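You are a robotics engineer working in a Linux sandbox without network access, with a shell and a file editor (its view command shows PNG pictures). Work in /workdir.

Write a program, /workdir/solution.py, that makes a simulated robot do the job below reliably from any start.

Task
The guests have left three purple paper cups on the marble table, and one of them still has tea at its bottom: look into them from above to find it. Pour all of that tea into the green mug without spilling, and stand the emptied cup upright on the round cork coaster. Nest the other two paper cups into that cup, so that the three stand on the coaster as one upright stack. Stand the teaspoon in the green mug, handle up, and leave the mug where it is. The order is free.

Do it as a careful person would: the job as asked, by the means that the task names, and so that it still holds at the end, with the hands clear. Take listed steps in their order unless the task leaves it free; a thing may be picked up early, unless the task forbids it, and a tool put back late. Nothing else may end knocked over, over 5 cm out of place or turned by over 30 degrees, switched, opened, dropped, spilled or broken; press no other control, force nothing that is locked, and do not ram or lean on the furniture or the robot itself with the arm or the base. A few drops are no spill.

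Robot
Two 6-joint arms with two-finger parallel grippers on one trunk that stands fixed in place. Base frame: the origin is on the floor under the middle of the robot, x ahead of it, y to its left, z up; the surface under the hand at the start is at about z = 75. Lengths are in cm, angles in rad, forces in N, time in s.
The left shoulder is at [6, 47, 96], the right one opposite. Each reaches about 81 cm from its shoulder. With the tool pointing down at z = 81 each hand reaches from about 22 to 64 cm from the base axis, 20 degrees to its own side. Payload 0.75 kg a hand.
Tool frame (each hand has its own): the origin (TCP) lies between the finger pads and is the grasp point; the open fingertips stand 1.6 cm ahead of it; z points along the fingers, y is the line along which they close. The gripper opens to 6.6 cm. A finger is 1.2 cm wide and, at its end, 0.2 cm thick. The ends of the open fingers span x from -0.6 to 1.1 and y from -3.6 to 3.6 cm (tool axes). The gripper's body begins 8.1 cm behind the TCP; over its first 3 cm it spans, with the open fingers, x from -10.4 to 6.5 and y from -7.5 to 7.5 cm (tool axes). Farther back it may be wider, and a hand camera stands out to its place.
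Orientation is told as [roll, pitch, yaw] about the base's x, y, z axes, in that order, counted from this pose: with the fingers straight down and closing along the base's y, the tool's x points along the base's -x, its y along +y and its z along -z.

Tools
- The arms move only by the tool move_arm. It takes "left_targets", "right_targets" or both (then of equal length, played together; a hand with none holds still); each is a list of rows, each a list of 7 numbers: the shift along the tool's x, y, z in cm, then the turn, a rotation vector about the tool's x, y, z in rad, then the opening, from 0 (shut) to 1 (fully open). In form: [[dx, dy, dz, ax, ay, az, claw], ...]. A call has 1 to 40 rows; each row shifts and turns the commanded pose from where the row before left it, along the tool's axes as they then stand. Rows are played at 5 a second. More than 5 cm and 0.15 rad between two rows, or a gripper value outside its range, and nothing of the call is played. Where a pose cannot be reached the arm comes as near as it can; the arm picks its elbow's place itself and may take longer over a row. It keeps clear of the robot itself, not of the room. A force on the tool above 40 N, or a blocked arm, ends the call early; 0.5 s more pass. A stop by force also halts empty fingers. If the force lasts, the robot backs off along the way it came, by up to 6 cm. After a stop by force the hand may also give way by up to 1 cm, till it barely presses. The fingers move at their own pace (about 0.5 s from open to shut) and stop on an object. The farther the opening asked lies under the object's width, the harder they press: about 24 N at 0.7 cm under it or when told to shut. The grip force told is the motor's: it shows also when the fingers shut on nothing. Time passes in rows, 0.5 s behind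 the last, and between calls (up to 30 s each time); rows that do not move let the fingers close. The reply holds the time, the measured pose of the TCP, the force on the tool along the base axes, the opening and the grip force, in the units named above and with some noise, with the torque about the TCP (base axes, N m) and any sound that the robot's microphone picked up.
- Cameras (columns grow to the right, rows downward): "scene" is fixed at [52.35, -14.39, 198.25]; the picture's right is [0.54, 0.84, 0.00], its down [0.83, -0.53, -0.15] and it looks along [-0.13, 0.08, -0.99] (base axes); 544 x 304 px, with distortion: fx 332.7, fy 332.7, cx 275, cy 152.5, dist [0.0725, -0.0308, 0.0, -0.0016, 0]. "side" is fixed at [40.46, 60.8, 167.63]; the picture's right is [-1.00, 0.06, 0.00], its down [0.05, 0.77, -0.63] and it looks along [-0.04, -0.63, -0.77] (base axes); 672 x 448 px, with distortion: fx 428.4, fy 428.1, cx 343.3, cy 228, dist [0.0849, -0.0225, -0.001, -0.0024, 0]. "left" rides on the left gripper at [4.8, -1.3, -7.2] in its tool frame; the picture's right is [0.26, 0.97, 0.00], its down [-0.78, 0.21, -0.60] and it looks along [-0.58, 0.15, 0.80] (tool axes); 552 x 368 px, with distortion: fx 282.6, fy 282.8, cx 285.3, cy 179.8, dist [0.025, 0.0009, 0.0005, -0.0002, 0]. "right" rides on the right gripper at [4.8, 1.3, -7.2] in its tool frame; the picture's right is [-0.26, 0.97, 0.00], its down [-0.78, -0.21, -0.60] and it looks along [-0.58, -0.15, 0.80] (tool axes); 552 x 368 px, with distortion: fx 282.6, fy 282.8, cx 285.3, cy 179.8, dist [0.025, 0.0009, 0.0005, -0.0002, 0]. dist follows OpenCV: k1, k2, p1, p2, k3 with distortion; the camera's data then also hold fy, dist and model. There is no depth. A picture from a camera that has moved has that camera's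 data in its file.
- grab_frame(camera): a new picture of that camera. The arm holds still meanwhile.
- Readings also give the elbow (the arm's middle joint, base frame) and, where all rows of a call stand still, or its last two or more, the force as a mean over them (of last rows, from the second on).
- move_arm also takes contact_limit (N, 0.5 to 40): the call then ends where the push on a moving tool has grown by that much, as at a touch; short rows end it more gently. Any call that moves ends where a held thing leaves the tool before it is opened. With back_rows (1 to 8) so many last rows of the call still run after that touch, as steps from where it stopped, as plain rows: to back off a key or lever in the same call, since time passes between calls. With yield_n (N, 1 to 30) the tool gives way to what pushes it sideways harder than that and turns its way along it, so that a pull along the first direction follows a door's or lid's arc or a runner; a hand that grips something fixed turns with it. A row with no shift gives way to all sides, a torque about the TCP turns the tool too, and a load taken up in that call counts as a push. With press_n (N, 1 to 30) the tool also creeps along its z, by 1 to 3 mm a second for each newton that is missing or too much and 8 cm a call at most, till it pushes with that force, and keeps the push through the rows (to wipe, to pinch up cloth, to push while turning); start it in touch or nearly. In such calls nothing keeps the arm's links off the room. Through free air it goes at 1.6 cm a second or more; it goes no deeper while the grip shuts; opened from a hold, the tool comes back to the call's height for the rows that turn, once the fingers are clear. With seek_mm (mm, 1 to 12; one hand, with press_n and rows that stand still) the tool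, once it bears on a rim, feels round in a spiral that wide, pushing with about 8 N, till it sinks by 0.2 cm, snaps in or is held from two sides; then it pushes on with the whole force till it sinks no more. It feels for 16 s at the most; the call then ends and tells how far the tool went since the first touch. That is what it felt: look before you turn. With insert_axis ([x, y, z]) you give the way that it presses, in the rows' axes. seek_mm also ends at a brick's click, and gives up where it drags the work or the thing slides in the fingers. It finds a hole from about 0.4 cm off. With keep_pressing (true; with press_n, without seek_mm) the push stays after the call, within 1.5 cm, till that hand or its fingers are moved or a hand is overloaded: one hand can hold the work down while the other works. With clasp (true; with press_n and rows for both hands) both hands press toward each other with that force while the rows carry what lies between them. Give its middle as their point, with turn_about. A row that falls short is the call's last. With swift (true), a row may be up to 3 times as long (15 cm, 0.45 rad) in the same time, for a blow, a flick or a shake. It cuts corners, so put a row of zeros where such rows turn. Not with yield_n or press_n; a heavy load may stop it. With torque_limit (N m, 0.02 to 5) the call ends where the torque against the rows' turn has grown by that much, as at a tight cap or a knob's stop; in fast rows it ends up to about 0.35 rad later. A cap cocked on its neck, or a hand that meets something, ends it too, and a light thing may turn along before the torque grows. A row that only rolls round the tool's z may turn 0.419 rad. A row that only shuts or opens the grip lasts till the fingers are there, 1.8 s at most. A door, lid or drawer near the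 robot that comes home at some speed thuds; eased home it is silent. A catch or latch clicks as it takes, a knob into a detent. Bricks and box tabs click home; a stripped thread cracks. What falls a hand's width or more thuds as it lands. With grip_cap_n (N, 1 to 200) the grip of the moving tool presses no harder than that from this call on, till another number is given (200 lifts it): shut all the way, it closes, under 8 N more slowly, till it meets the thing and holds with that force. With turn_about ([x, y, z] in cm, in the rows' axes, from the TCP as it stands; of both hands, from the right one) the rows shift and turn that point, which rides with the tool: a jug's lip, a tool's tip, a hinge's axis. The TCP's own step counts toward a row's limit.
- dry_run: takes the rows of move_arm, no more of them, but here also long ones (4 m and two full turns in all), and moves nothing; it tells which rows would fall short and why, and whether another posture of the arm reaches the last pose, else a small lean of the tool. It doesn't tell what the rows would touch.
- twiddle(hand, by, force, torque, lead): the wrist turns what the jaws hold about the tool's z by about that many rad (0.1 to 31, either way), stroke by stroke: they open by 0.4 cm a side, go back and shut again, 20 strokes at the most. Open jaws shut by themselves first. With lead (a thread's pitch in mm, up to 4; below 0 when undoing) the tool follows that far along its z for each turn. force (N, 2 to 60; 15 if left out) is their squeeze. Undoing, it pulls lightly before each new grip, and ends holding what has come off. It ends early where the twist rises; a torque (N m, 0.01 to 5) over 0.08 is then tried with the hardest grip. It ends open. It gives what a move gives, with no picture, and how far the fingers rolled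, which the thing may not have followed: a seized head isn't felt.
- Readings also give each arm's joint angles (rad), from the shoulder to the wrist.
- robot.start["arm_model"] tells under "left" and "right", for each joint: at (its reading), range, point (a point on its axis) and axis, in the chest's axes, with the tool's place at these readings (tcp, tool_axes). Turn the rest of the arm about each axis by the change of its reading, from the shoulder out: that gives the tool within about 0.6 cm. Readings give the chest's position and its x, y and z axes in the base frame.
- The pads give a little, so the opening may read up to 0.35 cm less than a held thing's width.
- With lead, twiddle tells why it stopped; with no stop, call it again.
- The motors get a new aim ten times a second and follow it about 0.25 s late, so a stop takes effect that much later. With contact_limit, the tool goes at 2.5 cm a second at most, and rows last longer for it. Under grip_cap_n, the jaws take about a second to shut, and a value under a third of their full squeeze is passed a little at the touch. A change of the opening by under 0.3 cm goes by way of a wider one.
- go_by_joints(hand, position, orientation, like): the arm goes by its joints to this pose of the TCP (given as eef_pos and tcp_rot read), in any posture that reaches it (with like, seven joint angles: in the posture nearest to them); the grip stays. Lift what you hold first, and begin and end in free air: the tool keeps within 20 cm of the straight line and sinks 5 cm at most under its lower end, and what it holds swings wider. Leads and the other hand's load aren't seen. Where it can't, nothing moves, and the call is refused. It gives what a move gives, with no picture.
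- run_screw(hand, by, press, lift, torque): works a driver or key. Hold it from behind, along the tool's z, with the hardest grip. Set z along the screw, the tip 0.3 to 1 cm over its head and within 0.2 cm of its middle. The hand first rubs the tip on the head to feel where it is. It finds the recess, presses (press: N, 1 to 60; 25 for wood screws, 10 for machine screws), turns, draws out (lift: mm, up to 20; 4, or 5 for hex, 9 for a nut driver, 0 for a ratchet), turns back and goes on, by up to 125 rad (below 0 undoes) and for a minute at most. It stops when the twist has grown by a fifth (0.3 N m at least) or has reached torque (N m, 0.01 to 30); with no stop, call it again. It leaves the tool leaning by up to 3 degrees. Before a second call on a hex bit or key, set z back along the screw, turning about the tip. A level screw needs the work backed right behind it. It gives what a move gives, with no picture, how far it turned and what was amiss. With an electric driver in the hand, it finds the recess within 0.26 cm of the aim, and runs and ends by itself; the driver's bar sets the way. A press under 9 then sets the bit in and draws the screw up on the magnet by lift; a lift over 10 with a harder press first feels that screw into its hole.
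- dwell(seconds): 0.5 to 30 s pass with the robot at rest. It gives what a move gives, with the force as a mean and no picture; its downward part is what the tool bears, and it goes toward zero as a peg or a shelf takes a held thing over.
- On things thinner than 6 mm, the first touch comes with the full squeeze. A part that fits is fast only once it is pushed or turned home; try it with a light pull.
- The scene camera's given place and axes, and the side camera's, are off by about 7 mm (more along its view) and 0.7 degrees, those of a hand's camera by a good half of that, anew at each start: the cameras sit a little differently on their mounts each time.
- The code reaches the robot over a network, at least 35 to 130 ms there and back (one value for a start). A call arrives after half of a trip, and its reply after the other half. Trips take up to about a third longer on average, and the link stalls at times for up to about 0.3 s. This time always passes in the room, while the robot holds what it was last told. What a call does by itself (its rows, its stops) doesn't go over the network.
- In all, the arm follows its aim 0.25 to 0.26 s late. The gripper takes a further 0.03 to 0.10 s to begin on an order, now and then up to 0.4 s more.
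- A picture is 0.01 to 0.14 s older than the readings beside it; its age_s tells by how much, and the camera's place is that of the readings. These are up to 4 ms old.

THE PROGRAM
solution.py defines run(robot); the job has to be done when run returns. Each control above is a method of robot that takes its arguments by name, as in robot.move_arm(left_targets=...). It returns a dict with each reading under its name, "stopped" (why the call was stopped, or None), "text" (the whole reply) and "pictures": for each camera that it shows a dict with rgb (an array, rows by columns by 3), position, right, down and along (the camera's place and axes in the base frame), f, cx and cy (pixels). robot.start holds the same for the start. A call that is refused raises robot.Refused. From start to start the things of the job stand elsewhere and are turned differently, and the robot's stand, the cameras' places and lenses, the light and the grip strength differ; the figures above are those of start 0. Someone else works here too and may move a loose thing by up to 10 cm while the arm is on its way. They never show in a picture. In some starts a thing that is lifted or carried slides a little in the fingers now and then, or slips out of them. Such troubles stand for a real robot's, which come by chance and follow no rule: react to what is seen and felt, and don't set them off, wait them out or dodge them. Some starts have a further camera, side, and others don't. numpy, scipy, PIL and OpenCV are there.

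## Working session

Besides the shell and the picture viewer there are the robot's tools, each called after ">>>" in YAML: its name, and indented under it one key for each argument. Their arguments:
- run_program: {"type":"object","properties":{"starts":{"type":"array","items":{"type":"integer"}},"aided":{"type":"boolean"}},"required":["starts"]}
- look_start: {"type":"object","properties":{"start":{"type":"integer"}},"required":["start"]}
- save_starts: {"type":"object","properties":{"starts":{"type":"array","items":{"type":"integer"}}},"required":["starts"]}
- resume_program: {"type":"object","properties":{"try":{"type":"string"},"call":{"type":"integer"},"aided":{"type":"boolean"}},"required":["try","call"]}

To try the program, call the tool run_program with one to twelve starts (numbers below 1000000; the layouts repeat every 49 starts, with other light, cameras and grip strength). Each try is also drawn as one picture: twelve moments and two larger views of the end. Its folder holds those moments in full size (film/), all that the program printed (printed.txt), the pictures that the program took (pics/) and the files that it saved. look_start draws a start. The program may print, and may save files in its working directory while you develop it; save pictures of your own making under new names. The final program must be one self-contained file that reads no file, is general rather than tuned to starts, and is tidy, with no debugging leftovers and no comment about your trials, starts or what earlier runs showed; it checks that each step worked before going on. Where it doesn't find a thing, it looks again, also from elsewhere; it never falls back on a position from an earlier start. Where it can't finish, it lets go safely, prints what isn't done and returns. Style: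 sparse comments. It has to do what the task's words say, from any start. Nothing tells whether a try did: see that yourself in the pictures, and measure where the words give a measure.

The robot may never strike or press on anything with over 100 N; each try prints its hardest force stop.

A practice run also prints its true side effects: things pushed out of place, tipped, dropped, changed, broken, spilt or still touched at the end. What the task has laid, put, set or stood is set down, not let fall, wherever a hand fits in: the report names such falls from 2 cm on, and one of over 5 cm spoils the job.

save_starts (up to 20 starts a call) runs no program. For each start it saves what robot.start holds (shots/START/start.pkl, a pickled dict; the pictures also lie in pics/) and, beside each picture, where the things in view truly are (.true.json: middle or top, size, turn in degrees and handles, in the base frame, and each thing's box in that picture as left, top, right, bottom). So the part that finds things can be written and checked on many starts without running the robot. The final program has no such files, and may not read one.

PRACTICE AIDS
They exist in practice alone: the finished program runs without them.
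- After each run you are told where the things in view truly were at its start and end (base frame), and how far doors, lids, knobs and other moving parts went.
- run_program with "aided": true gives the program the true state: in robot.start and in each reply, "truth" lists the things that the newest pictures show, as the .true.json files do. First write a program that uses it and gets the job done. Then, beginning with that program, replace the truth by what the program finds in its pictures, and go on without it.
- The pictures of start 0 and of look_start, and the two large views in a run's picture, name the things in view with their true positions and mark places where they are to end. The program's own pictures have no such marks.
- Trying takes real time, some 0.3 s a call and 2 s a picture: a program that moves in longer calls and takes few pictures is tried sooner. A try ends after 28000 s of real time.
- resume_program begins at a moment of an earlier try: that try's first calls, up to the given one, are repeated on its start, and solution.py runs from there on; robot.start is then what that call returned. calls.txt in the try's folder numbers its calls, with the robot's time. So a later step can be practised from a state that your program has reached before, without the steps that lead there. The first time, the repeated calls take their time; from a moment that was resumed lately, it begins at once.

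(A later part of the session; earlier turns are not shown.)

```bash
cd /workdir && grep "spoons\|handle\|RES spoon\|cameras" runs/053_start85/out.txt | sed "s/('true.*//; s/  */ /g" | cut -c1-110 | head -42; echo; grep -h " handle" runs/053_start56/out.txt | sed "s/  */ /g; s/, [0-9]*, \[7.*//" | cut -c1-130
```

```text
 0 0 cameras ['scene', 'right', 'left']
 68 119 spoons z195 [('[50.1 -61.2]', -57, 0.31), ('[50.0 -61.1]', -57, 0.31)] 
 70 124 spoons z106 [('[39.1 -44.8]', -49, 0.27), ('[66.3 -66.1]', 169, 0.17)] 
 72 128 spoons z101 [('[47.8 -62.0]', -58, 0.29), ('[52.5 -61.6]', 160, 0.21)] 
 72 128 handle ('[47.8 -62.0]', -58) -> ('[47.2 -61.7]', -58) 5.37 
 74 134 spoons z97 [('[42.9 -63.3]', -102, 0.17), ('[42.2 -66.2]', 14, 0.16)] 
 76 138 spoons z97 [('[36.5 -56.7]', 89, 0.24), ('[32.1 -56.1]', 120, 0.22)] 
 78 143 spoons z98 [('[54.9 -28.7]', -176, 0.3), ('[49.5 -28.4]', -8, 0.22)] 
 78 143 handle ('[54.9 -28.7]', -176) -> ('[54.5 -29.2]', 180) 4.83 
 80 150 spoons z98 [('[55.1 -29.7]', 145, 0.18), ('[56.1 -32.3]', -179, 0.18)] 
 83 163 spoons z102 [('[21.9 14.6]', -95, 0.09), ('[25.0 -7.3]', 180, 0.09)] 
 85 168 spoons z102 [('[19.5 19.7]', -1, 0.08), ('[22.5 19.4]', 170, 0.08)] 
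 87 172 spoons z107 [('[16.4 45.8]', 4, 0.08), ('[20.3 38.7]', -76, 0.07)] 
 90 180 spoons z106 [('[51.0 -32.6]', -90, 0.23), ('[56.9 -48.4]', 180, 0.19)] 
 92 184 spoons z99 [('[55.6 -29.4]', 146, 0.17), ('[57.8 -36.1]', 84, 0.08)] 
 95 194 spoons z98 [('[58.4 0.8]', 141, 0.11), ('[44.3 8.1]', 165, 0.09)] 
 97 198 spoons z102 [('[62.7 11.9]', -116, 0.05), ('[60.1 22.7]', -81, 0.05)] 
 99 202 spoons z102 [('[56.6 50.1]', -176, 0.35), ('[57.4 50.1]', -4, 0.27)] 
 99 202 handle ('[56.6 50.1]', -176) -> ('[56.3 50.2]', -172) 6.62 
101 208 spoons z98 [('[58.4 53.8]', -179, 0.36), ('[56.8 53.6]', 0, 0.25)] 
101 208 handle ('[58.4 53.8]', -179) -> ('[56.7 53.7]', -177) 5.27 
103 214 spoons z98 [('[62.6 71.9]', -92, 0.26), ('[62.5 65.4]', -93, 0.24)] 
103 214 RES spoon (-0.45, 0) the teaspoon is not found
109 229 spoons z195 [('[40.7 -46.1]', -46, 0.3), ('[50.0 -61.1]', -56, 0.3)] 
111 234 spoons z106 [('[39.3 -44.6]', -49, 0.38), ('[33.4 -51.7]', 167, 0.27)] 
111 234 handle ('[39.3 -44.6]', -49) -> ('[40.4 -45.2]', -48) 5.91 
113 239 spoons z101 [('[40.4 -45.2]', -46, 0.29), ('[60.6 -37.3]', -177, 0.22)] 
113 239 handle ('[40.4 -45.2]', -46) -> ('[40.4 -45.2]', -48) 7.66 
115 245 spoons z106 [('[39.6 -44.6]', -48, 0.29), ('[40.6 -45.8]', 130, 0.21)] 
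115 245 handle ('[39.6 -44.6]', -48) -> ('[40.5 -45.5]', -48) 8.26 
117 249 spoons z98 [('[38.8 -43.7]', -50, 0.36), ('[41.3 -47.0]', 128, 0.25)] 
117 249 handle ('[38.8 -43.7]', -50) -> ('[40.1 -45.0]', -48) 8.07 
119 254 spoons z105 [('[39.0 -44.6]', -49, 0.31), ('[43.9 -58.9]', 84, 0.23)] 
119 254 handle ('[39.0 -44.6]', -49) -> ('[40.3 -45.4]', -48) 7.83 
121 260 spoons z106 [('[39.7 -45.2]', -48, 0.37), ('[47.4 -67.2]', 176, 0.22)] 
121 260 handle ('[39.7 -45.2]', -48) -> ('[40.3 -45.5]', -47) 8.62 
123 264 spoons z97 [('[38.9 -44.4]', -50, 0.29), ('[33.6 -56.8]', 82, 0.18)] 
123 264 handle ('[38.9 -44.4]', -50) -> ('[40.4 -45.6]', -48) 8.66 
125 268 spoons z98 [('[39.6 -44.7]', -49, 0.39), ('[40.3 -45.4]', 132, 0.27)] 
125 268 handle ('[39.6 -44.7]', -49) -> ('[40.3 -45.5]', -47) 8.09 
127 272 spoons z106 [('[40.2 -64.5]', -55, 0.26), ('[28.5 -50.0]', -24, 0.2)] 
129 276 spoons z98 [('[49.1 -26.8]', -76, 0.12), ('[44.9 -32.1]', -15, 0.11)] 

 81 150 handle ('[35.5 -53.7]', -50) -> ('[35.9 -54.5]', -48) 10.19 ('true', '[35.3 -54.6 75.7]', -48.0
 83 154 handle ('[34.7 -53.3]', -49) -> ('[35.9 -54.3]', -48) 11.78 ('true', '[35.3 -54.6 75.7]', -48.0
 89 165 handle ('[35.9 -54.4]', -48) -> ('[35.3 -54.8]', -52) 3.49 ('true', '[35.3 -54.6 75.7]', -48.0
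 99 184 handle ('[35.4 -53.8]', -49) -> ('[35.7 -54.2]', -48) 9.51 ('true', '[35.3 -54.6 75.7]', -48.0
101 188 handle ('[35.2 -53.8]', -51) -> ('[35.8 -54.2]', -48) 10.45 ('true', '[35.3 -54.6 75.7]', -48.0
106 199 handle ('[35.8 -54.2]', -48) -> ('[35.8 -54.6]', -47) 9.94 ('true', '[35.3 -54.6 75.7]', -48.0
108 201 handle ('[35.8 -54.6]', -47) -> ('[35.7 -54.5]', -48) 9.75 ('true', '[35.3 -54.6 75.7]', -48.0
127 240 handle ('[35.0 -53.3]', -50) -> ('[35.5 -53.9]', -48) 10.81 ('true', '[35.0 -54.2 75.7]', -48.0
129 245 handle ('[34.8 -53.1]', -48) -> ('[35.4 -53.8]', -48) 9.73 ('true', '[35.0 -54.2 75.7]', -48.0
134 259 handle ('[35.4 -53.8]', -48) -> ('[35.6 -53.8]', -48) 4.55 ('true', '[35.0 -54.2 75.7]', -48.0
144 279 handle ('[34.9 -52.8]', -49) -> ('[35.7 -54.0]', -48) 8.80 ('true', '[35.0 -54.2 75.7]', -48.0
146 283 handle ('[34.7 -53.0]', -52) -> ('[35.5 -53.8]', -48) 10.22 ('true', '[35.0 -54.2 75.7]', -48.0
150 291 handle ('[35.6 -53.9]', -48) -> ('[35.6 -54.2]', -47) 8.60 ('true', '[35.0 -54.2 75.7]', -48.0
153 294 handle ('[35.6 -54.2]', -47) -> ('[35.6 -54.0]', -48) 8.15 ('true', '[35.0 -54.2 75.7]', -48.0
171 327 handle ('[35.6 -53.6]', -46) -> ('[35.6 -53.7]', -47) 11.30 ('true', '[34.9 -53.9 75.7]', -48.0
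173 332 handle ('[34.7 -53.1]', -50) -> ('[35.3 -53.5]', -47) 9.17 ('true', '[34.9 -53.9 75.7]', -48.0
177 338 handle ('[35.4 -53.6]', -47) -> ('[35.4 -53.4]', -45) 4.62 ('true', '[34.9 -53.9 75.7]', -48.0
187 358 handle ('[35.2 -53.4]', -50) -> ('[35.4 -53.6]', -47) 10.21 ('true', '[34.9 -53.9 75.7]', -48.0
189 361 handle ('[35.0 -53.3]', -49) -> ('[35.2 -53.5]', -48) 11.04 ('true', '[34.9 -53.9 75.7]', -48.0
194 372 handle ('[35.3 -53.5]', -48) -> ('[35.4 -53.6]', -48) 9.53 ('true', '[34.9 -53.9 75.7]', -48.0
196 374 handle ('[35.4 -53.6]', -48) -> ('[35.3 -53.8]', -47) 8.03 ('true', '[34.9 -53.9 75.7]', -48.0
217 414 handle ('[35.0 -52.7]', -50) -> ('[35.5 -53.7]', -48) 8.88 ('true', '[35.0 -53.8 75.7]', -48.0
219 417 handle ('[34.7 -52.8]', -51) -> ('[35.5 -53.6]', -48) 9.13 ('true', '[35.0 -53.8 75.7]', -48.0
224 428 handle ('[35.5 -53.6]', -48) -> ('[35.3 -53.3]', -48) 5.66 ('true', '[35.0 -53.8 75.7]', -48.0
226 430 handle ('[35.3 -53.3]', -48) -> ('[35.1 -53.1]', -49) 4.71 ('true', '[35.0 -53.8 75.7]', -48.0
236 451 handle ('[35.1 -53.1]', -48) -> ('[35.5 -53.5]', -48) 6.71 ('true', '[35.0 -53.8 75.7]', -48.0
238 454 handle ('[35.2 -53.1]', -49) -> ('[35.7 -53.6]', -48) 7.73 ('true', '[35.0 -53.8 75.7]', -48.0
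242 464 handle ('[35.6 -53.6]', -48) -> ('[35.4 -53.6]', -48) 6.69 ('true', '[35.0 -53.8 75.7]', -48.0
244 466 handle ('[35.4 -53.6]', -48) -> ('[35.4 -53.8]', -46) 6.06 ('true', '[35.0 -53.8 75.7]', -48.0
```

```bash
cd /workdir && ls && cat build.sh && wc -l src/*.py && cat src/7_cups.py
```

```text
build.sh
dev
mont.py
old
out.txt
pics
runs
shots
solution.py
src
start0
v
#!/bin/bash
cd /workdir; cat src/[0-9]*.py > solution.py
[ "$1" = final ] || cat dev/trace.py >> solution.py
python3 -c "import solution" && wc -l solution.py; date
  187 src/1_geometry.py
  262 src/2_vision.py
  118 src/3_spoon.py
  123 src/4_survey.py
  260 src/5_motion.py
  263 src/6_scene.py
  203 src/7_cups.py
  169 src/8_spoon.py
  172 src/9_job.py
 1757 total
# ---------------------------------------------------------------- handling cups

Goal = namedtuple("Goal", "thing routes penalty")
CUP_OPENING, CUP_LEANS, CARRY_HEIGHT = 4.0, (0.0, 0.2, 0.4, 0.55), 2.8
# Tilt of the cup in degrees, how far its lip then is short of the mug's middle and above the mug's rim,
# and how fast it tilts to get there.
POUR = np.array([[50, 1.8, 5.1, 0.2], [58, 1.2, 4.0, 0.1], [66, 1.0, 3.1, 0.05], [73, 1.0, 2.6, 0.04],
                 [80, 0.9, 2.2, 0.04], [88, 0.7, 2.2, 0.05], [101, 0.5, 2.3, 0.1]])


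def pouring_into(mug):
    """Cup poses about the mug, shaped (route, step), for all headings and for several places on the cup's rim."""
    heading, lip = grid(around(24), span(1.0, 0.45)).T
    tilt, back, height, _ = POUR.T
    poses = shift(-back, 0, MUG_HEIGHT + height) @ turn(Y, np.radians(tilt)) @ shift(-RINGS["cup"].radius, 0, -CUP_HEIGHT)
    return Goal(mug, turn(Z, heading)[:, None] @ poses @ turn(Z, lip)[:, None], 0.8 * lip ** 2)


def lowering_onto(thing, *heights):
    return Goal(thing, turn(Z, around(24))[:, None] @ shift(0, 0, heights), 0.0)


def standing_on(thing, height):
    """The middle step is where the hand rises to after letting go."""
    return lowering_onto(thing, height + CARRY_HEIGHT, height + 5.5, height)


def spread_over(goal, places, arm):
    """The goal with its routes at all these places; those to which an arm has to stretch cost more."""
    stretch = np.maximum(length((places - shoulder(arm.hand))[:, :2]) - 55, 0)
    routes = at(places - goal.thing.foot)[:, None, None] @ goal.routes
    return Goal(goal.thing, routes.reshape(-1, *goal.routes.shape[1:]), np.repeat(stretch / 3, len(goal.routes)))


class CupHandler:
    """Pinches cups by their wall, one at a time, carries them and sets them down."""

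    def __init__(self, scene):
        self.scene = scene
        self.cup = self.arm = self.grip = None
        self.way_back = []

    @property
    def pose(self):
        return self.arm.pose @ self.grip

    def route_costs(self, arm, cup, grip, goal):
        """The first posture and the cost of each of a goal's routes."""
        postures = joints_for(arm.hand, at(goal.thing.foot) @ goal.routes @ inverse(grip))
        ignoring = [cup] + [goal.thing] * (goal.thing.kind == "cup")
        cost = self.scene.planner(arm, 0.0, apply(grip, cup.points), ignoring).cost(postures)
        return postures[:, 0], cost + goal.penalty + 1.5 * np.abs(np.diff(postures[..., 3], axis=1)).max(1)

    def plan_carry(self, arm, cup, grip, start, goal):
        """One of the goal's routes and a path to its beginning, or None."""
        postures, cost = self.route_costs(arm, cup, grip, goal)
        planner = self.scene.planner(arm, 0.0, apply(grip, cup.points), [cup])
        for route in goal.routes[cheapest(cost + 0.3 * length(postures - joints_for(arm.hand, start)), 3)]:
            path = planner.steady_path(start, at(goal.thing.foot) @ route[0] @ inverse(grip))
            if path is not None:
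                return route, path
        return None

    def plan_grasp(self, cup, goal):
        """The arm, grip and tool pose that suit both the cup's place and its goal, or None."""
        grasps, costs = [], []
        for arm, lean in product(self.scene.arms, CUP_LEANS):
            grip = cup_grip(arm.hand, lean, cup.stacked + (1.3 if cup.has_tea else 0.5))
            poses = at(cup.foot) @ turn(Z, around(24)) @ inverse(grip)
            postures = joints_for(arm.hand, np.stack([raised(poses, 4.5), poses], 1))
            cost = self.scene.planner(arm, CUP_OPENING, ignoring=[cup]).cost(postures)
            if np.isfinite(cost).any():
                next_postures, next_cost = self.route_costs(arm, cup, grip, goal)
                costs += list(cost + 2.5 * lean ** 2 + (next_cost + 0.3 * length(postures[:, 1:] - next_postures)).min(1))
                grasps += [(arm, grip, pose) for pose in poses]
        for arm, grip, pose in (grasps[i] for i in cheapest(np.array(costs), 8)):
            if self.plan_carry(arm, cup, grip, raised(pose, CARRY_HEIGHT), goal):
                return arm, grip, pose
        return None

    def see_cup(self):
        lowest = find_held_cup(self.scene.look(self.arm.hand), self.arm.pose, self.grip @ shift(0, 0, -self.cup.stacked))
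        if lowest is None:
            raise Setback("the cup is not in the fingers")
        return lowest @ shift(0, 0, self.cup.stacked)

    def check_grip(self):
        grip = self.see_cup()
        if apart(grip, self.grip, self.cup.points) < 0.9:
            grip = midway(grip, self.grip)
        self.grip, self.arm.load = grip, apply(grip, self.cup.points)

    def pick(self, cup, goal):
        """Pinch a cup and lift it; False if no arm can take it from there to its goal."""
        scene = self.scene
        for _ in range(5):
            plan = self.plan_grasp(cup, goal)
            if plan is None:
                return False
            arm, grip, pose = plan
            from_cup, hover = at(-cup.foot) @ pose, cup.ring[Z] + 3.8 - pose[Z, 3]
            scene.park(scene.other(arm), goal.thing.ring)
            scene.travel(arm, joints_for(arm.hand, raised(pose, hover)), CUP_OPENING)
            arm.settle(raised(pose, hover), 0.4)
            if scene.confirm(cup, arm) > 1.0:
                continue
            pose = at(cup.foot) @ from_cup
            arm.move_straight(pose, 4)
            arm.settle(pose)
            if scene.confirm(cup, arm) < 0.5:
                break
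            arm.move_straight(raised(pose, hover), 4)
        else:
            raise Setback("the cup does not stay where it is seen")
        arm.shut()
        scene.things.remove(cup)
        self.cup, self.arm, self.grip, arm.load = cup, arm, grip, apply(grip, cup.points)
        cup.wet_side = self.pose[:3, :3].T @ cup.wet_side
        arm.move_straight(raised(pose, CARRY_HEIGHT), 3)
        arm.settle(raised(pose, CARRY_HEIGHT), 0.6)
        self.check_grip()
        if self.pose[Z, 3] < cup.foot[Z] + 0.8:
            self.set_down(at(cup.foot) @ turn(Z, heading_of(self.pose)))
            raise Setback("the cup slides out of the fingers")
        return True

    def bring(self, goal):
        """Carry the cup to the beginning of one of a goal's routes and give that route; None if out of reach."""
        for _ in range(5):
            self.scene.refresh()
            plan = self.plan_carry(self.arm, self.cup, self.grip, self.arm.pose, goal)
            if plan is None:
                return None
            route, path = plan
            self.way_back = []
            self.arm.follow(path, 10.0, 0.3 if self.cup.has_tea else 0.45)
            self.check_grip()
            if goal.thing is self.cup or self.scene.confirm(goal.thing, self.arm) < 0.7:
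                return route
        raise Setback(f"the {goal.thing.kind} does not stay where it is seen")

    def aside(self, cup, arm):
        """The goal of standing a cup on a free place of the table, where an arm reaches it with ease."""
        return spread_over(standing_on(cup, cup.stacked), self.scene.free_places(4.0, cup), arm)

    def fetch(self, cup, goal):
        """Bring a cup to a goal, passing it from arm to arm by way of the table if need be."""
        taker = self.scene.arms_by_distance(goal.thing.foot)[0]
        for _ in range(3):
            if self.cup is None and not (self.pick(cup, goal) or self.pick(cup, self.aside(cup, taker))):
                raise Setback("a cup is out of reach")
            route = self.bring(goal)
            if route is not None:
                return route
            self.put_aside(taker)
        raise Setback(f"no arm can take the cup to the {goal.thing.kind}")

    def move_to(self, pose, speed=4.0, spin=0.4, within=0.2, corrections=6):
        pose = pose @ inverse(self.grip)
        self.way_back.insert(0, self.arm.joints)
        self.arm.move_straight(pose, speed, spin)
        self.arm.settle(pose, within, origin(self.grip), corrections)

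    def back_off(self):
        way, self.way_back = self.way_back, []
        if way:
            self.arm.follow(np.array(way), 6.0, 0.3)

    def release(self, whereabouts):
        """Let go and rise; the cup joins the scene's known things or its lost ones."""
        rim = self.pose[Z, 3] + CUP_HEIGHT
        self.cup.wet_side = self.pose[:3, :3] @ self.cup.wet_side
        whereabouts.append(self.cup)
        self.cup, self.arm.load, self.way_back = None, None, []
        self.arm.open(3.2)
        self.arm.rise(rim + 4.5 - self.arm.pose[Z, 3])

    def set_down(self, pose):
        cup = self.cup
        self.move_to(raised(pose, 1.0), within=0.3)
        self.check_grip()
        self.move_to(raised(pose, -0.1), 1.5, within=0.35, corrections=1)
        cup.stands_at(origin(pose), 0.5, 0.1)
        self.release(self.scene.things)
        self.scene.confirm(cup, self.arm)
        self.scene.park(self.arm)

    def put_aside(self, taker):
        route = self.bring(self.aside(self.cup, taker))
        if route is None:
            raise Setback("no free place for the cup is within reach")
        self.set_down(at(self.cup.foot) @ route[-1])

    def recover(self):
        """Go back the way the cup came; it is lost if it does not show in the fingers at any of three heights."""
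        self.back_off()
        for height in (max(TABLE + self.cup.stacked + CARRY_HEIGHT - self.pose[Z, 3], 0.5), 2.5, 2.5):
            self.arm.rise(height)
            with suppress(Setback):
                return self.check_grip()
        self.release(self.scene.lost)
```

```bash
cd /workdir && cat src/3_spoon.py src/8_spoon.py
```

```text
# ---------------------------------------------------------------- seeing the spoon

Spoon = namedtuple("Spoon", "pose score")
Outline = namedtuple("Outline", "points normals heights")
Levels = namedtuple("Levels", "darkest lightest glint light")
SPOON_BOWL_AT, SPOON_END = 4.75, 7.0


def bowl_outline():
    """One side of the lying spoon's bowl, as complex numbers; x runs from the handle to the bowl."""
    rim = np.exp(1j * np.linspace(0.3, 2.6, 12))
    normals = rim.real / 2.25 + 1j * rim.imag / 1.42
    return Outline(SPOON_BOWL_AT + 2.25 * rim.real + 1.42j * rim.imag, normals / np.abs(normals), np.full(12, 1.05))


def handle_outline(along):
    return Outline(along + 1j * np.interp(along, [-6, 2], [0.4, 0.18]), 1j, np.interp(along, [-5, 2], [0.25, 1.2]))


BOWL, HANDLE, PAST_HANDLE = bowl_outline(), handle_outline(np.linspace(-6.8, 1.8, 12)), handle_outline(np.linspace(-9, -7.6, 4))
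HANDLE_END = Outline(-6.9 + 1j * np.linspace(0, 0.2, 3), -1, np.full(3, 0.25))
SPOON_POINTS = np.vstack([vector(part.points.real, side * part.points.imag, part.heights)[::3]
                          for part in (BOWL, HANDLE) for side in (1, -1)])


def disc(size):
    return cv2.getStructuringElement(cv2.MORPH_ELLIPSE, (size, size))


def lattice(reach_x, reach_y, step):
    return (span(reach_x, step)[:, None] + 1j * span(reach_y, step)).reshape(-1, 1)


def mean_of_seen(values, least):
    return np.nansum(values, -1) / np.maximum(np.isfinite(values).sum(-1), least)


class SpoonFinder:
    """Looks on the table for a dark, glinting bowl and a handle that stand out from calm marble on both sides."""

    CELL, HEIGHT = 0.1, TABLE + 1.0

    def __init__(self, view, near=None, reach=25.0):
        low, high = WORK_AREA if near is None else (near[:2] - reach, near[:2] + reach)
        self.low, self.eye = complex(*low), view.eye
        ys, xs = (np.arange(low[i], high[i], self.CELL) for i in (Y, X))
        cells = vector(xs[None], ys[:, None], self.HEIGHT)
        self.places = xs[None] + 1j * ys[:, None]
        self.shown = np.pad((view.shows(cells) & (unit(view.eye - cells)[..., Z] > 0.25))[1:-1, 1:-1], 1)
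        light = np.log(sample(view.channel("light", 0.5), view.project(cells)) + 15)
        self.darkest = cv2.erode(light, disc(5))
        self.glints = cv2.dilate(cv2.morphologyEx(light, cv2.MORPH_TOPHAT, disc(15)), disc(9))
        self.layers = np.where(self.shown, [self.darkest, cv2.dilate(light, disc(5)), self.glints, light], np.nan)

    def levels(self, part, outwards, places, headings):
        """The levels along an outline, each shaped (pose, side, point)."""
        eye = complex(*self.eye[:2])
        parallax = (self.eye[Z] - self.HEIGHT) / (self.eye[Z] - TABLE - part.heights)
        points = part.points + outwards * part.normals
        points = places[:, None, None] + headings[:, None, None] * np.array([points, points.conj()])
        spots = (eye + (points - eye) * parallax - self.low) / self.CELL
        rows, columns = (np.clip(np.rint(index).astype(int), 0, count - 1)
                         for index, count in zip((spots.imag, spots.real), self.shown.shape))
        return Levels(*self.layers[:, rows, columns])

    def prominence(self, part, *poses):
        """How far the levels inside an outline stand out from the range beside it, from 0 to 1."""
        inside, beside = (self.levels(part, outwards, *poses) for outwards in (-0.25, 0.65))
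        low, high = beside.darkest.min(1, keepdims=True), beside.lightest.max(1, keepdims=True)
        contrast = np.maximum(low - inside.darkest, 0) + np.maximum(inside.lightest - high, 0)
        return contrast / (contrast + high - low + 0.08)

    def handle_scores(self, *poses):
        handle, past = (self.prominence(part, *poses).max(1) for part in (HANDLE, PAST_HANDLE))
        stretches = mean_of_seen(handle.reshape(-1, 3, 4), 2)
        return np.sqrt(stretches).mean(1) ** 2 * (1 - 0.6 * mean_of_seen(past, 2))

    def spoon_scores(self, *poses):
        core, beside = (self.levels(BOWL, outwards, *poses) for outwards in (-0.8, 0.65))
        dark, glint = (np.nan_to_num(np.clip(level / 0.25, 0, 1)).mean((1, 2))
                       for level in (beside.darkest - core.darkest, core.glint))
        outline = mean_of_seen(self.prominence(BOWL, *poses).min(1), 12)
        return np.sqrt(outline * dark * glint * self.handle_scores(*poses))

    def edge_scores(self, *poses):
        """How much more the light changes across the outline than just outside it."""
        light = [np.concatenate([self.levels(part, outwards, *poses).light for part in (BOWL, HANDLE, HANDLE_END)], -1)
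                 for outwards in (-0.13, 0.13, 0.39)]
        across, outside = np.minimum(np.abs(np.diff(light, axis=0)), 0.4)
        return np.nansum(across - outside, (1, 2))

    @staticmethod
    def best(scores_of, pose, offsets, turns):
        """The best spoon among a pose's offsets and turns, which are complex numbers in its own axes."""
        heading = complex(*pose[:2, X])
        places, headings = np.broadcast_arrays(complex(*pose[:2, 3]) + heading * offsets, heading * turns)
        scores = scores_of(places.ravel(), headings.ravel())
        place, heading = places.flat[np.argmax(scores)], headings.flat[np.argmax(scores)]
        return Spoon(shift(place.real, place.imag, TABLE) @ turn(Z, np.angle(heading)), scores.max())

    def likely_bowls(self, count):
        dark = cv2.morphologyEx(self.darkest, cv2.MORPH_BLACKHAT, np.ones((45, 45), np.uint8))
        blob = np.prod([cv2.GaussianBlur(self.shown * np.minimum(level, 0.5), (0, 0), 8) for level in (dark, self.glints)], 0)
        peaks = blob == cv2.dilate(blob, disc(9))
        return self.places[peaks][np.argsort(-blob[peaks])[:count]]

    def spoons(self):
        """Likely spoons, best first."""
        found, turns = [], np.exp(1j * around(120))
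        for bowl in self.likely_bowls(30):
            pose = shift(bowl.real, bowl.imag, TABLE)
            pose = self.best(self.spoon_scores, pose, lattice(0.8, 0.8, 0.4) - turns * SPOON_BOWL_AT, turns).pose
            found.append(self.best(self.spoon_scores, pose, lattice(0.5, 0.5, 0.1), np.exp(1j * span(0.06, 0.015))))
        return sorted(found, key=lambda spoon: -spoon.score)

    def fitted(self, pose, lengthwise):
        return self.best(self.edge_scores, pose, lattice(lengthwise, 1.0, 0.1), np.exp(1j * span(0.1, 0.015)))

# ---------------------------------------------------------------- handling the spoon

def spoon_grip(lean, flip):
    """The spoon's pose in the tool's axes when the fingertips, on the table, hold its handle."""
    tips = shift(-2.5, 0, 0.6 * abs(np.sin(lean))) @ turn(Y, -lean) @ turn(Z, flip) @ turn(X, np.pi)
    return inverse(tips @ shift(0, 0, -FINGERTIP))


SPOON_GRIPS = [spoon_grip(lean, flip) for lean, flip in product((-0.45, -0.3, -0.15, 0.1, 0.25, 0.4, 0.55), (0, np.pi))]
SPOON_OPENING = 3.6


def standing_in(mug):
    """Spoon poses about the mug, shaped (route, step), that lower it bowl first."""
    heading, slant = grid(around(24), [-0.22, 0.0, 0.2]).T
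    poses = turn(Z, heading) @ shift(-5 * slant, 0, 1.5) @ turn(Y, np.pi / 2 + slant) @ shift(-SPOON_END, 0, -0.8)
    return Goal(mug, shift(0, 0, [11, 5, 0]) @ poses[:, None], 0.0)


class SpoonHandler:
    """Finds the spoon, takes it by its handle and stands it in the mug."""

    def __init__(self, scene):
        self.scene = scene
        self.arm = self.grip = self.found = None

    def finder(self, view, near=None):
        bodies = (thing.body + margin for thing in self.scene.things for margin in circle(1.5, 0, 4))
        return SpoonFinder(view.without(bodies), near)

    def find_near(self, place):
        """The spoon's pose if two close views agree on it, else None."""
        scene, earlier = self.scene, None
        for _ in range(4):
            arm = scene.arms_by_distance(place)[0]
            scene.park(scene.other(arm), scene.mug.ring)
            view = scene.look_at(arm, place, [24, 28, 33], [0.1, 0.3])
            if view is None:
                return None
            finder = self.finder(view, place)
            spoon = finder.spoons()[0]
            if spoon.score < 0.28:
                return None
            spoon = spoon._replace(pose=finder.fitted(spoon.pose, 2.0).pose)
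            if earlier and apart(spoon.pose, earlier.pose, SPOON_POINTS) < 1.5 and spoon.score + earlier.score > 0.7:
                return midway(spoon.pose, earlier.pose)
            earlier, place = spoon, origin(spoon.pose)
        return None

    def find(self):
        """Look closely at the likeliest places, then at the whole table."""
        scene = self.scene
        for arm in scene.arms:
            scene.park(arm, scene.mug.ring)
        guesses = [spoon for camera in scene.fixed_cameras for spoon in self.finder(scene.look(camera)).spoons()[:2]]
        for place in [origin(spoon.pose) for spoon in sorted(guesses, key=lambda spoon: -spoon.score)] + list(SWEEP):
            pose = self.find_near(place)
            if pose is not None:
                return pose
        scene.mug.has_spoon = None
        raise Setback("the teaspoon is not found")

    def aside(self, arm):
        """The goal of laying the spoon where it was or on a free place, best so that an arm can take it on to the mug."""
        mug = self.scene.mug
        goal = spread_over(lowering_onto(mug, 5.0, 0.5), np.vstack([self.scene.free_places(7.0), origin(self.found)]), arm)
        onward = [self.grasp_costs(arm, grip, at(mug.foot) @ goal.routes[:, -1], need=1.5) for grip in SPOON_GRIPS
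                  if np.isfinite(self.route_costs(arm, grip, standing_in(mug))[1]).any()]
        return goal._replace(penalty=goal.penalty + np.min(onward, 0, initial=20))

    def grasp_costs(self, arm, grips, spoons, need=0.5):
        postures = joints_for(arm.hand, raised((spoons @ inverse(grips))[:, None], [6, need]))
        return self.scene.planner(arm, SPOON_OPENING).cost(postures, need)

    def route_costs(self, arm, grip, goal):
        """The first posture and the cost of each of a goal's routes."""
        postures = joints_for(arm.hand, at(goal.thing.foot) @ goal.routes @ inverse(grip))
        return postures[:, 0], self.scene.planner(arm, SPOON_OPENING).cost(postures, need=0.5) + goal.penalty

    def plan_grasp(self, spoon, goal):
        """The arm and grip that suit both the spoon's place and its goal, or None."""
        grasps = list(product(self.scene.arms, SPOON_GRIPS))
        costs = [self.grasp_costs(arm, grip[None], spoon)[0] + grip[Z, X] ** 2
                 + self.route_costs(arm, grip, goal)[1].min(initial=np.inf) for arm, grip in grasps]
        return next((grasps[i] for i in cheapest(np.array(costs))), None)

    def handle_seen(self, arm, spoon):
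        """The spoon's pose, made good by a look between the fingers."""
        found = SpoonFinder(self.scene.look(arm.hand), origin(spoon), 12).fitted(spoon, 0.6)
        if found.score < 5:
            raise Setback("the teaspoon is no longer where it was")
        return found.pose

    def check_grip(self):
        if not 0.3 < self.arm.opening < 1.3:
            raise Setback("the teaspoon's handle is not in the fingers")

    def pick(self, *goals):
        """Take the spoon with a grip that suits the first goal that can be reached."""
        scene, spoon = self.scene, self.found
        scene.refresh()
        plan = next(filter(None, (self.plan_grasp(spoon, goal) for goal in goals)), None)
        if plan is None:
            raise Setback("the teaspoon is out of reach")
        arm, grip = plan
        scene.park(scene.other(arm), scene.mug.ring)
        scene.travel(arm, joints_for(arm.hand, raised(spoon @ inverse(grip), 6)), SPOON_OPENING)
        for height in (2.5, 1.0):
            pose = raised(spoon @ inverse(grip), height)
            arm.move_straight(pose, 4)
            arm.settle(pose, 0.25)
            spoon = self.handle_seen(arm, spoon)
        arm.feel_down((spoon @ inverse(grip))[Z, 3])
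        arm.shut()
        self.arm, self.grip, arm.load = arm, grip, apply(grip, SPOON_POINTS)
        self.check_grip()
        arm.rise(3.0)
        self.check_grip()

    def bring(self, goal):
        """Carry the spoon to the beginning of one of a goal's routes and give that route; None if out of reach."""
        scene, arm = self.scene, self.arm
        for _ in range(5):
            scene.refresh()
            postures, cost = self.route_costs(arm, self.grip, goal)
            if not np.isfinite(cost).any():
                return None
            best = np.argmin(cost + 0.3 * length(postures - arm.joints))
            scene.travel(arm, postures[best], 0.0, speed=12)
            self.check_grip()
            if scene.confirm(goal.thing, arm) < 0.7:
                return at(goal.thing.foot) @ goal.routes[best]
        raise Setback(f"the {goal.thing.kind} does not stay where it is seen")

    def put(self, goal):
        """Take the spoon to a goal and let go of it; False if out of reach."""
        arm, route = self.arm, self.bring(goal)
        if route is None:
            return False
        for pose in route @ inverse(self.grip):
            arm.move_straight(pose, 4)
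            arm.settle(pose, 0.3, origin(self.grip @ shift(SPOON_END, 0, 0)))
        self.release()
        arm.move_straight(raised(arm.pose @ shift(0, 0, -4), 2), 3)
        arm.rise(4.0)
        return True

    def release(self):
        arm, self.arm = self.arm, None
        arm.load = self.scene.mug.has_spoon = None
        arm.open(SPOON_OPENING)

    def stand_in_mug(self):
        """Stand the spoon in the mug, or pass it on by way of the table."""
        goal, taker = standing_in(self.scene.mug), self.scene.arms_by_distance(self.scene.mug.foot)[0]
        if self.arm is None:
            self.found = self.find()
            self.pick(goal, self.aside(taker))
        if not (self.put(goal) or self.put(self.aside(taker))):
            raise Setback("no place for the teaspoon is within reach")

    def recover(self):
        try:
            self.check_grip()
            self.arm.rise(11.0)
        except Setback:
            self.release()
```

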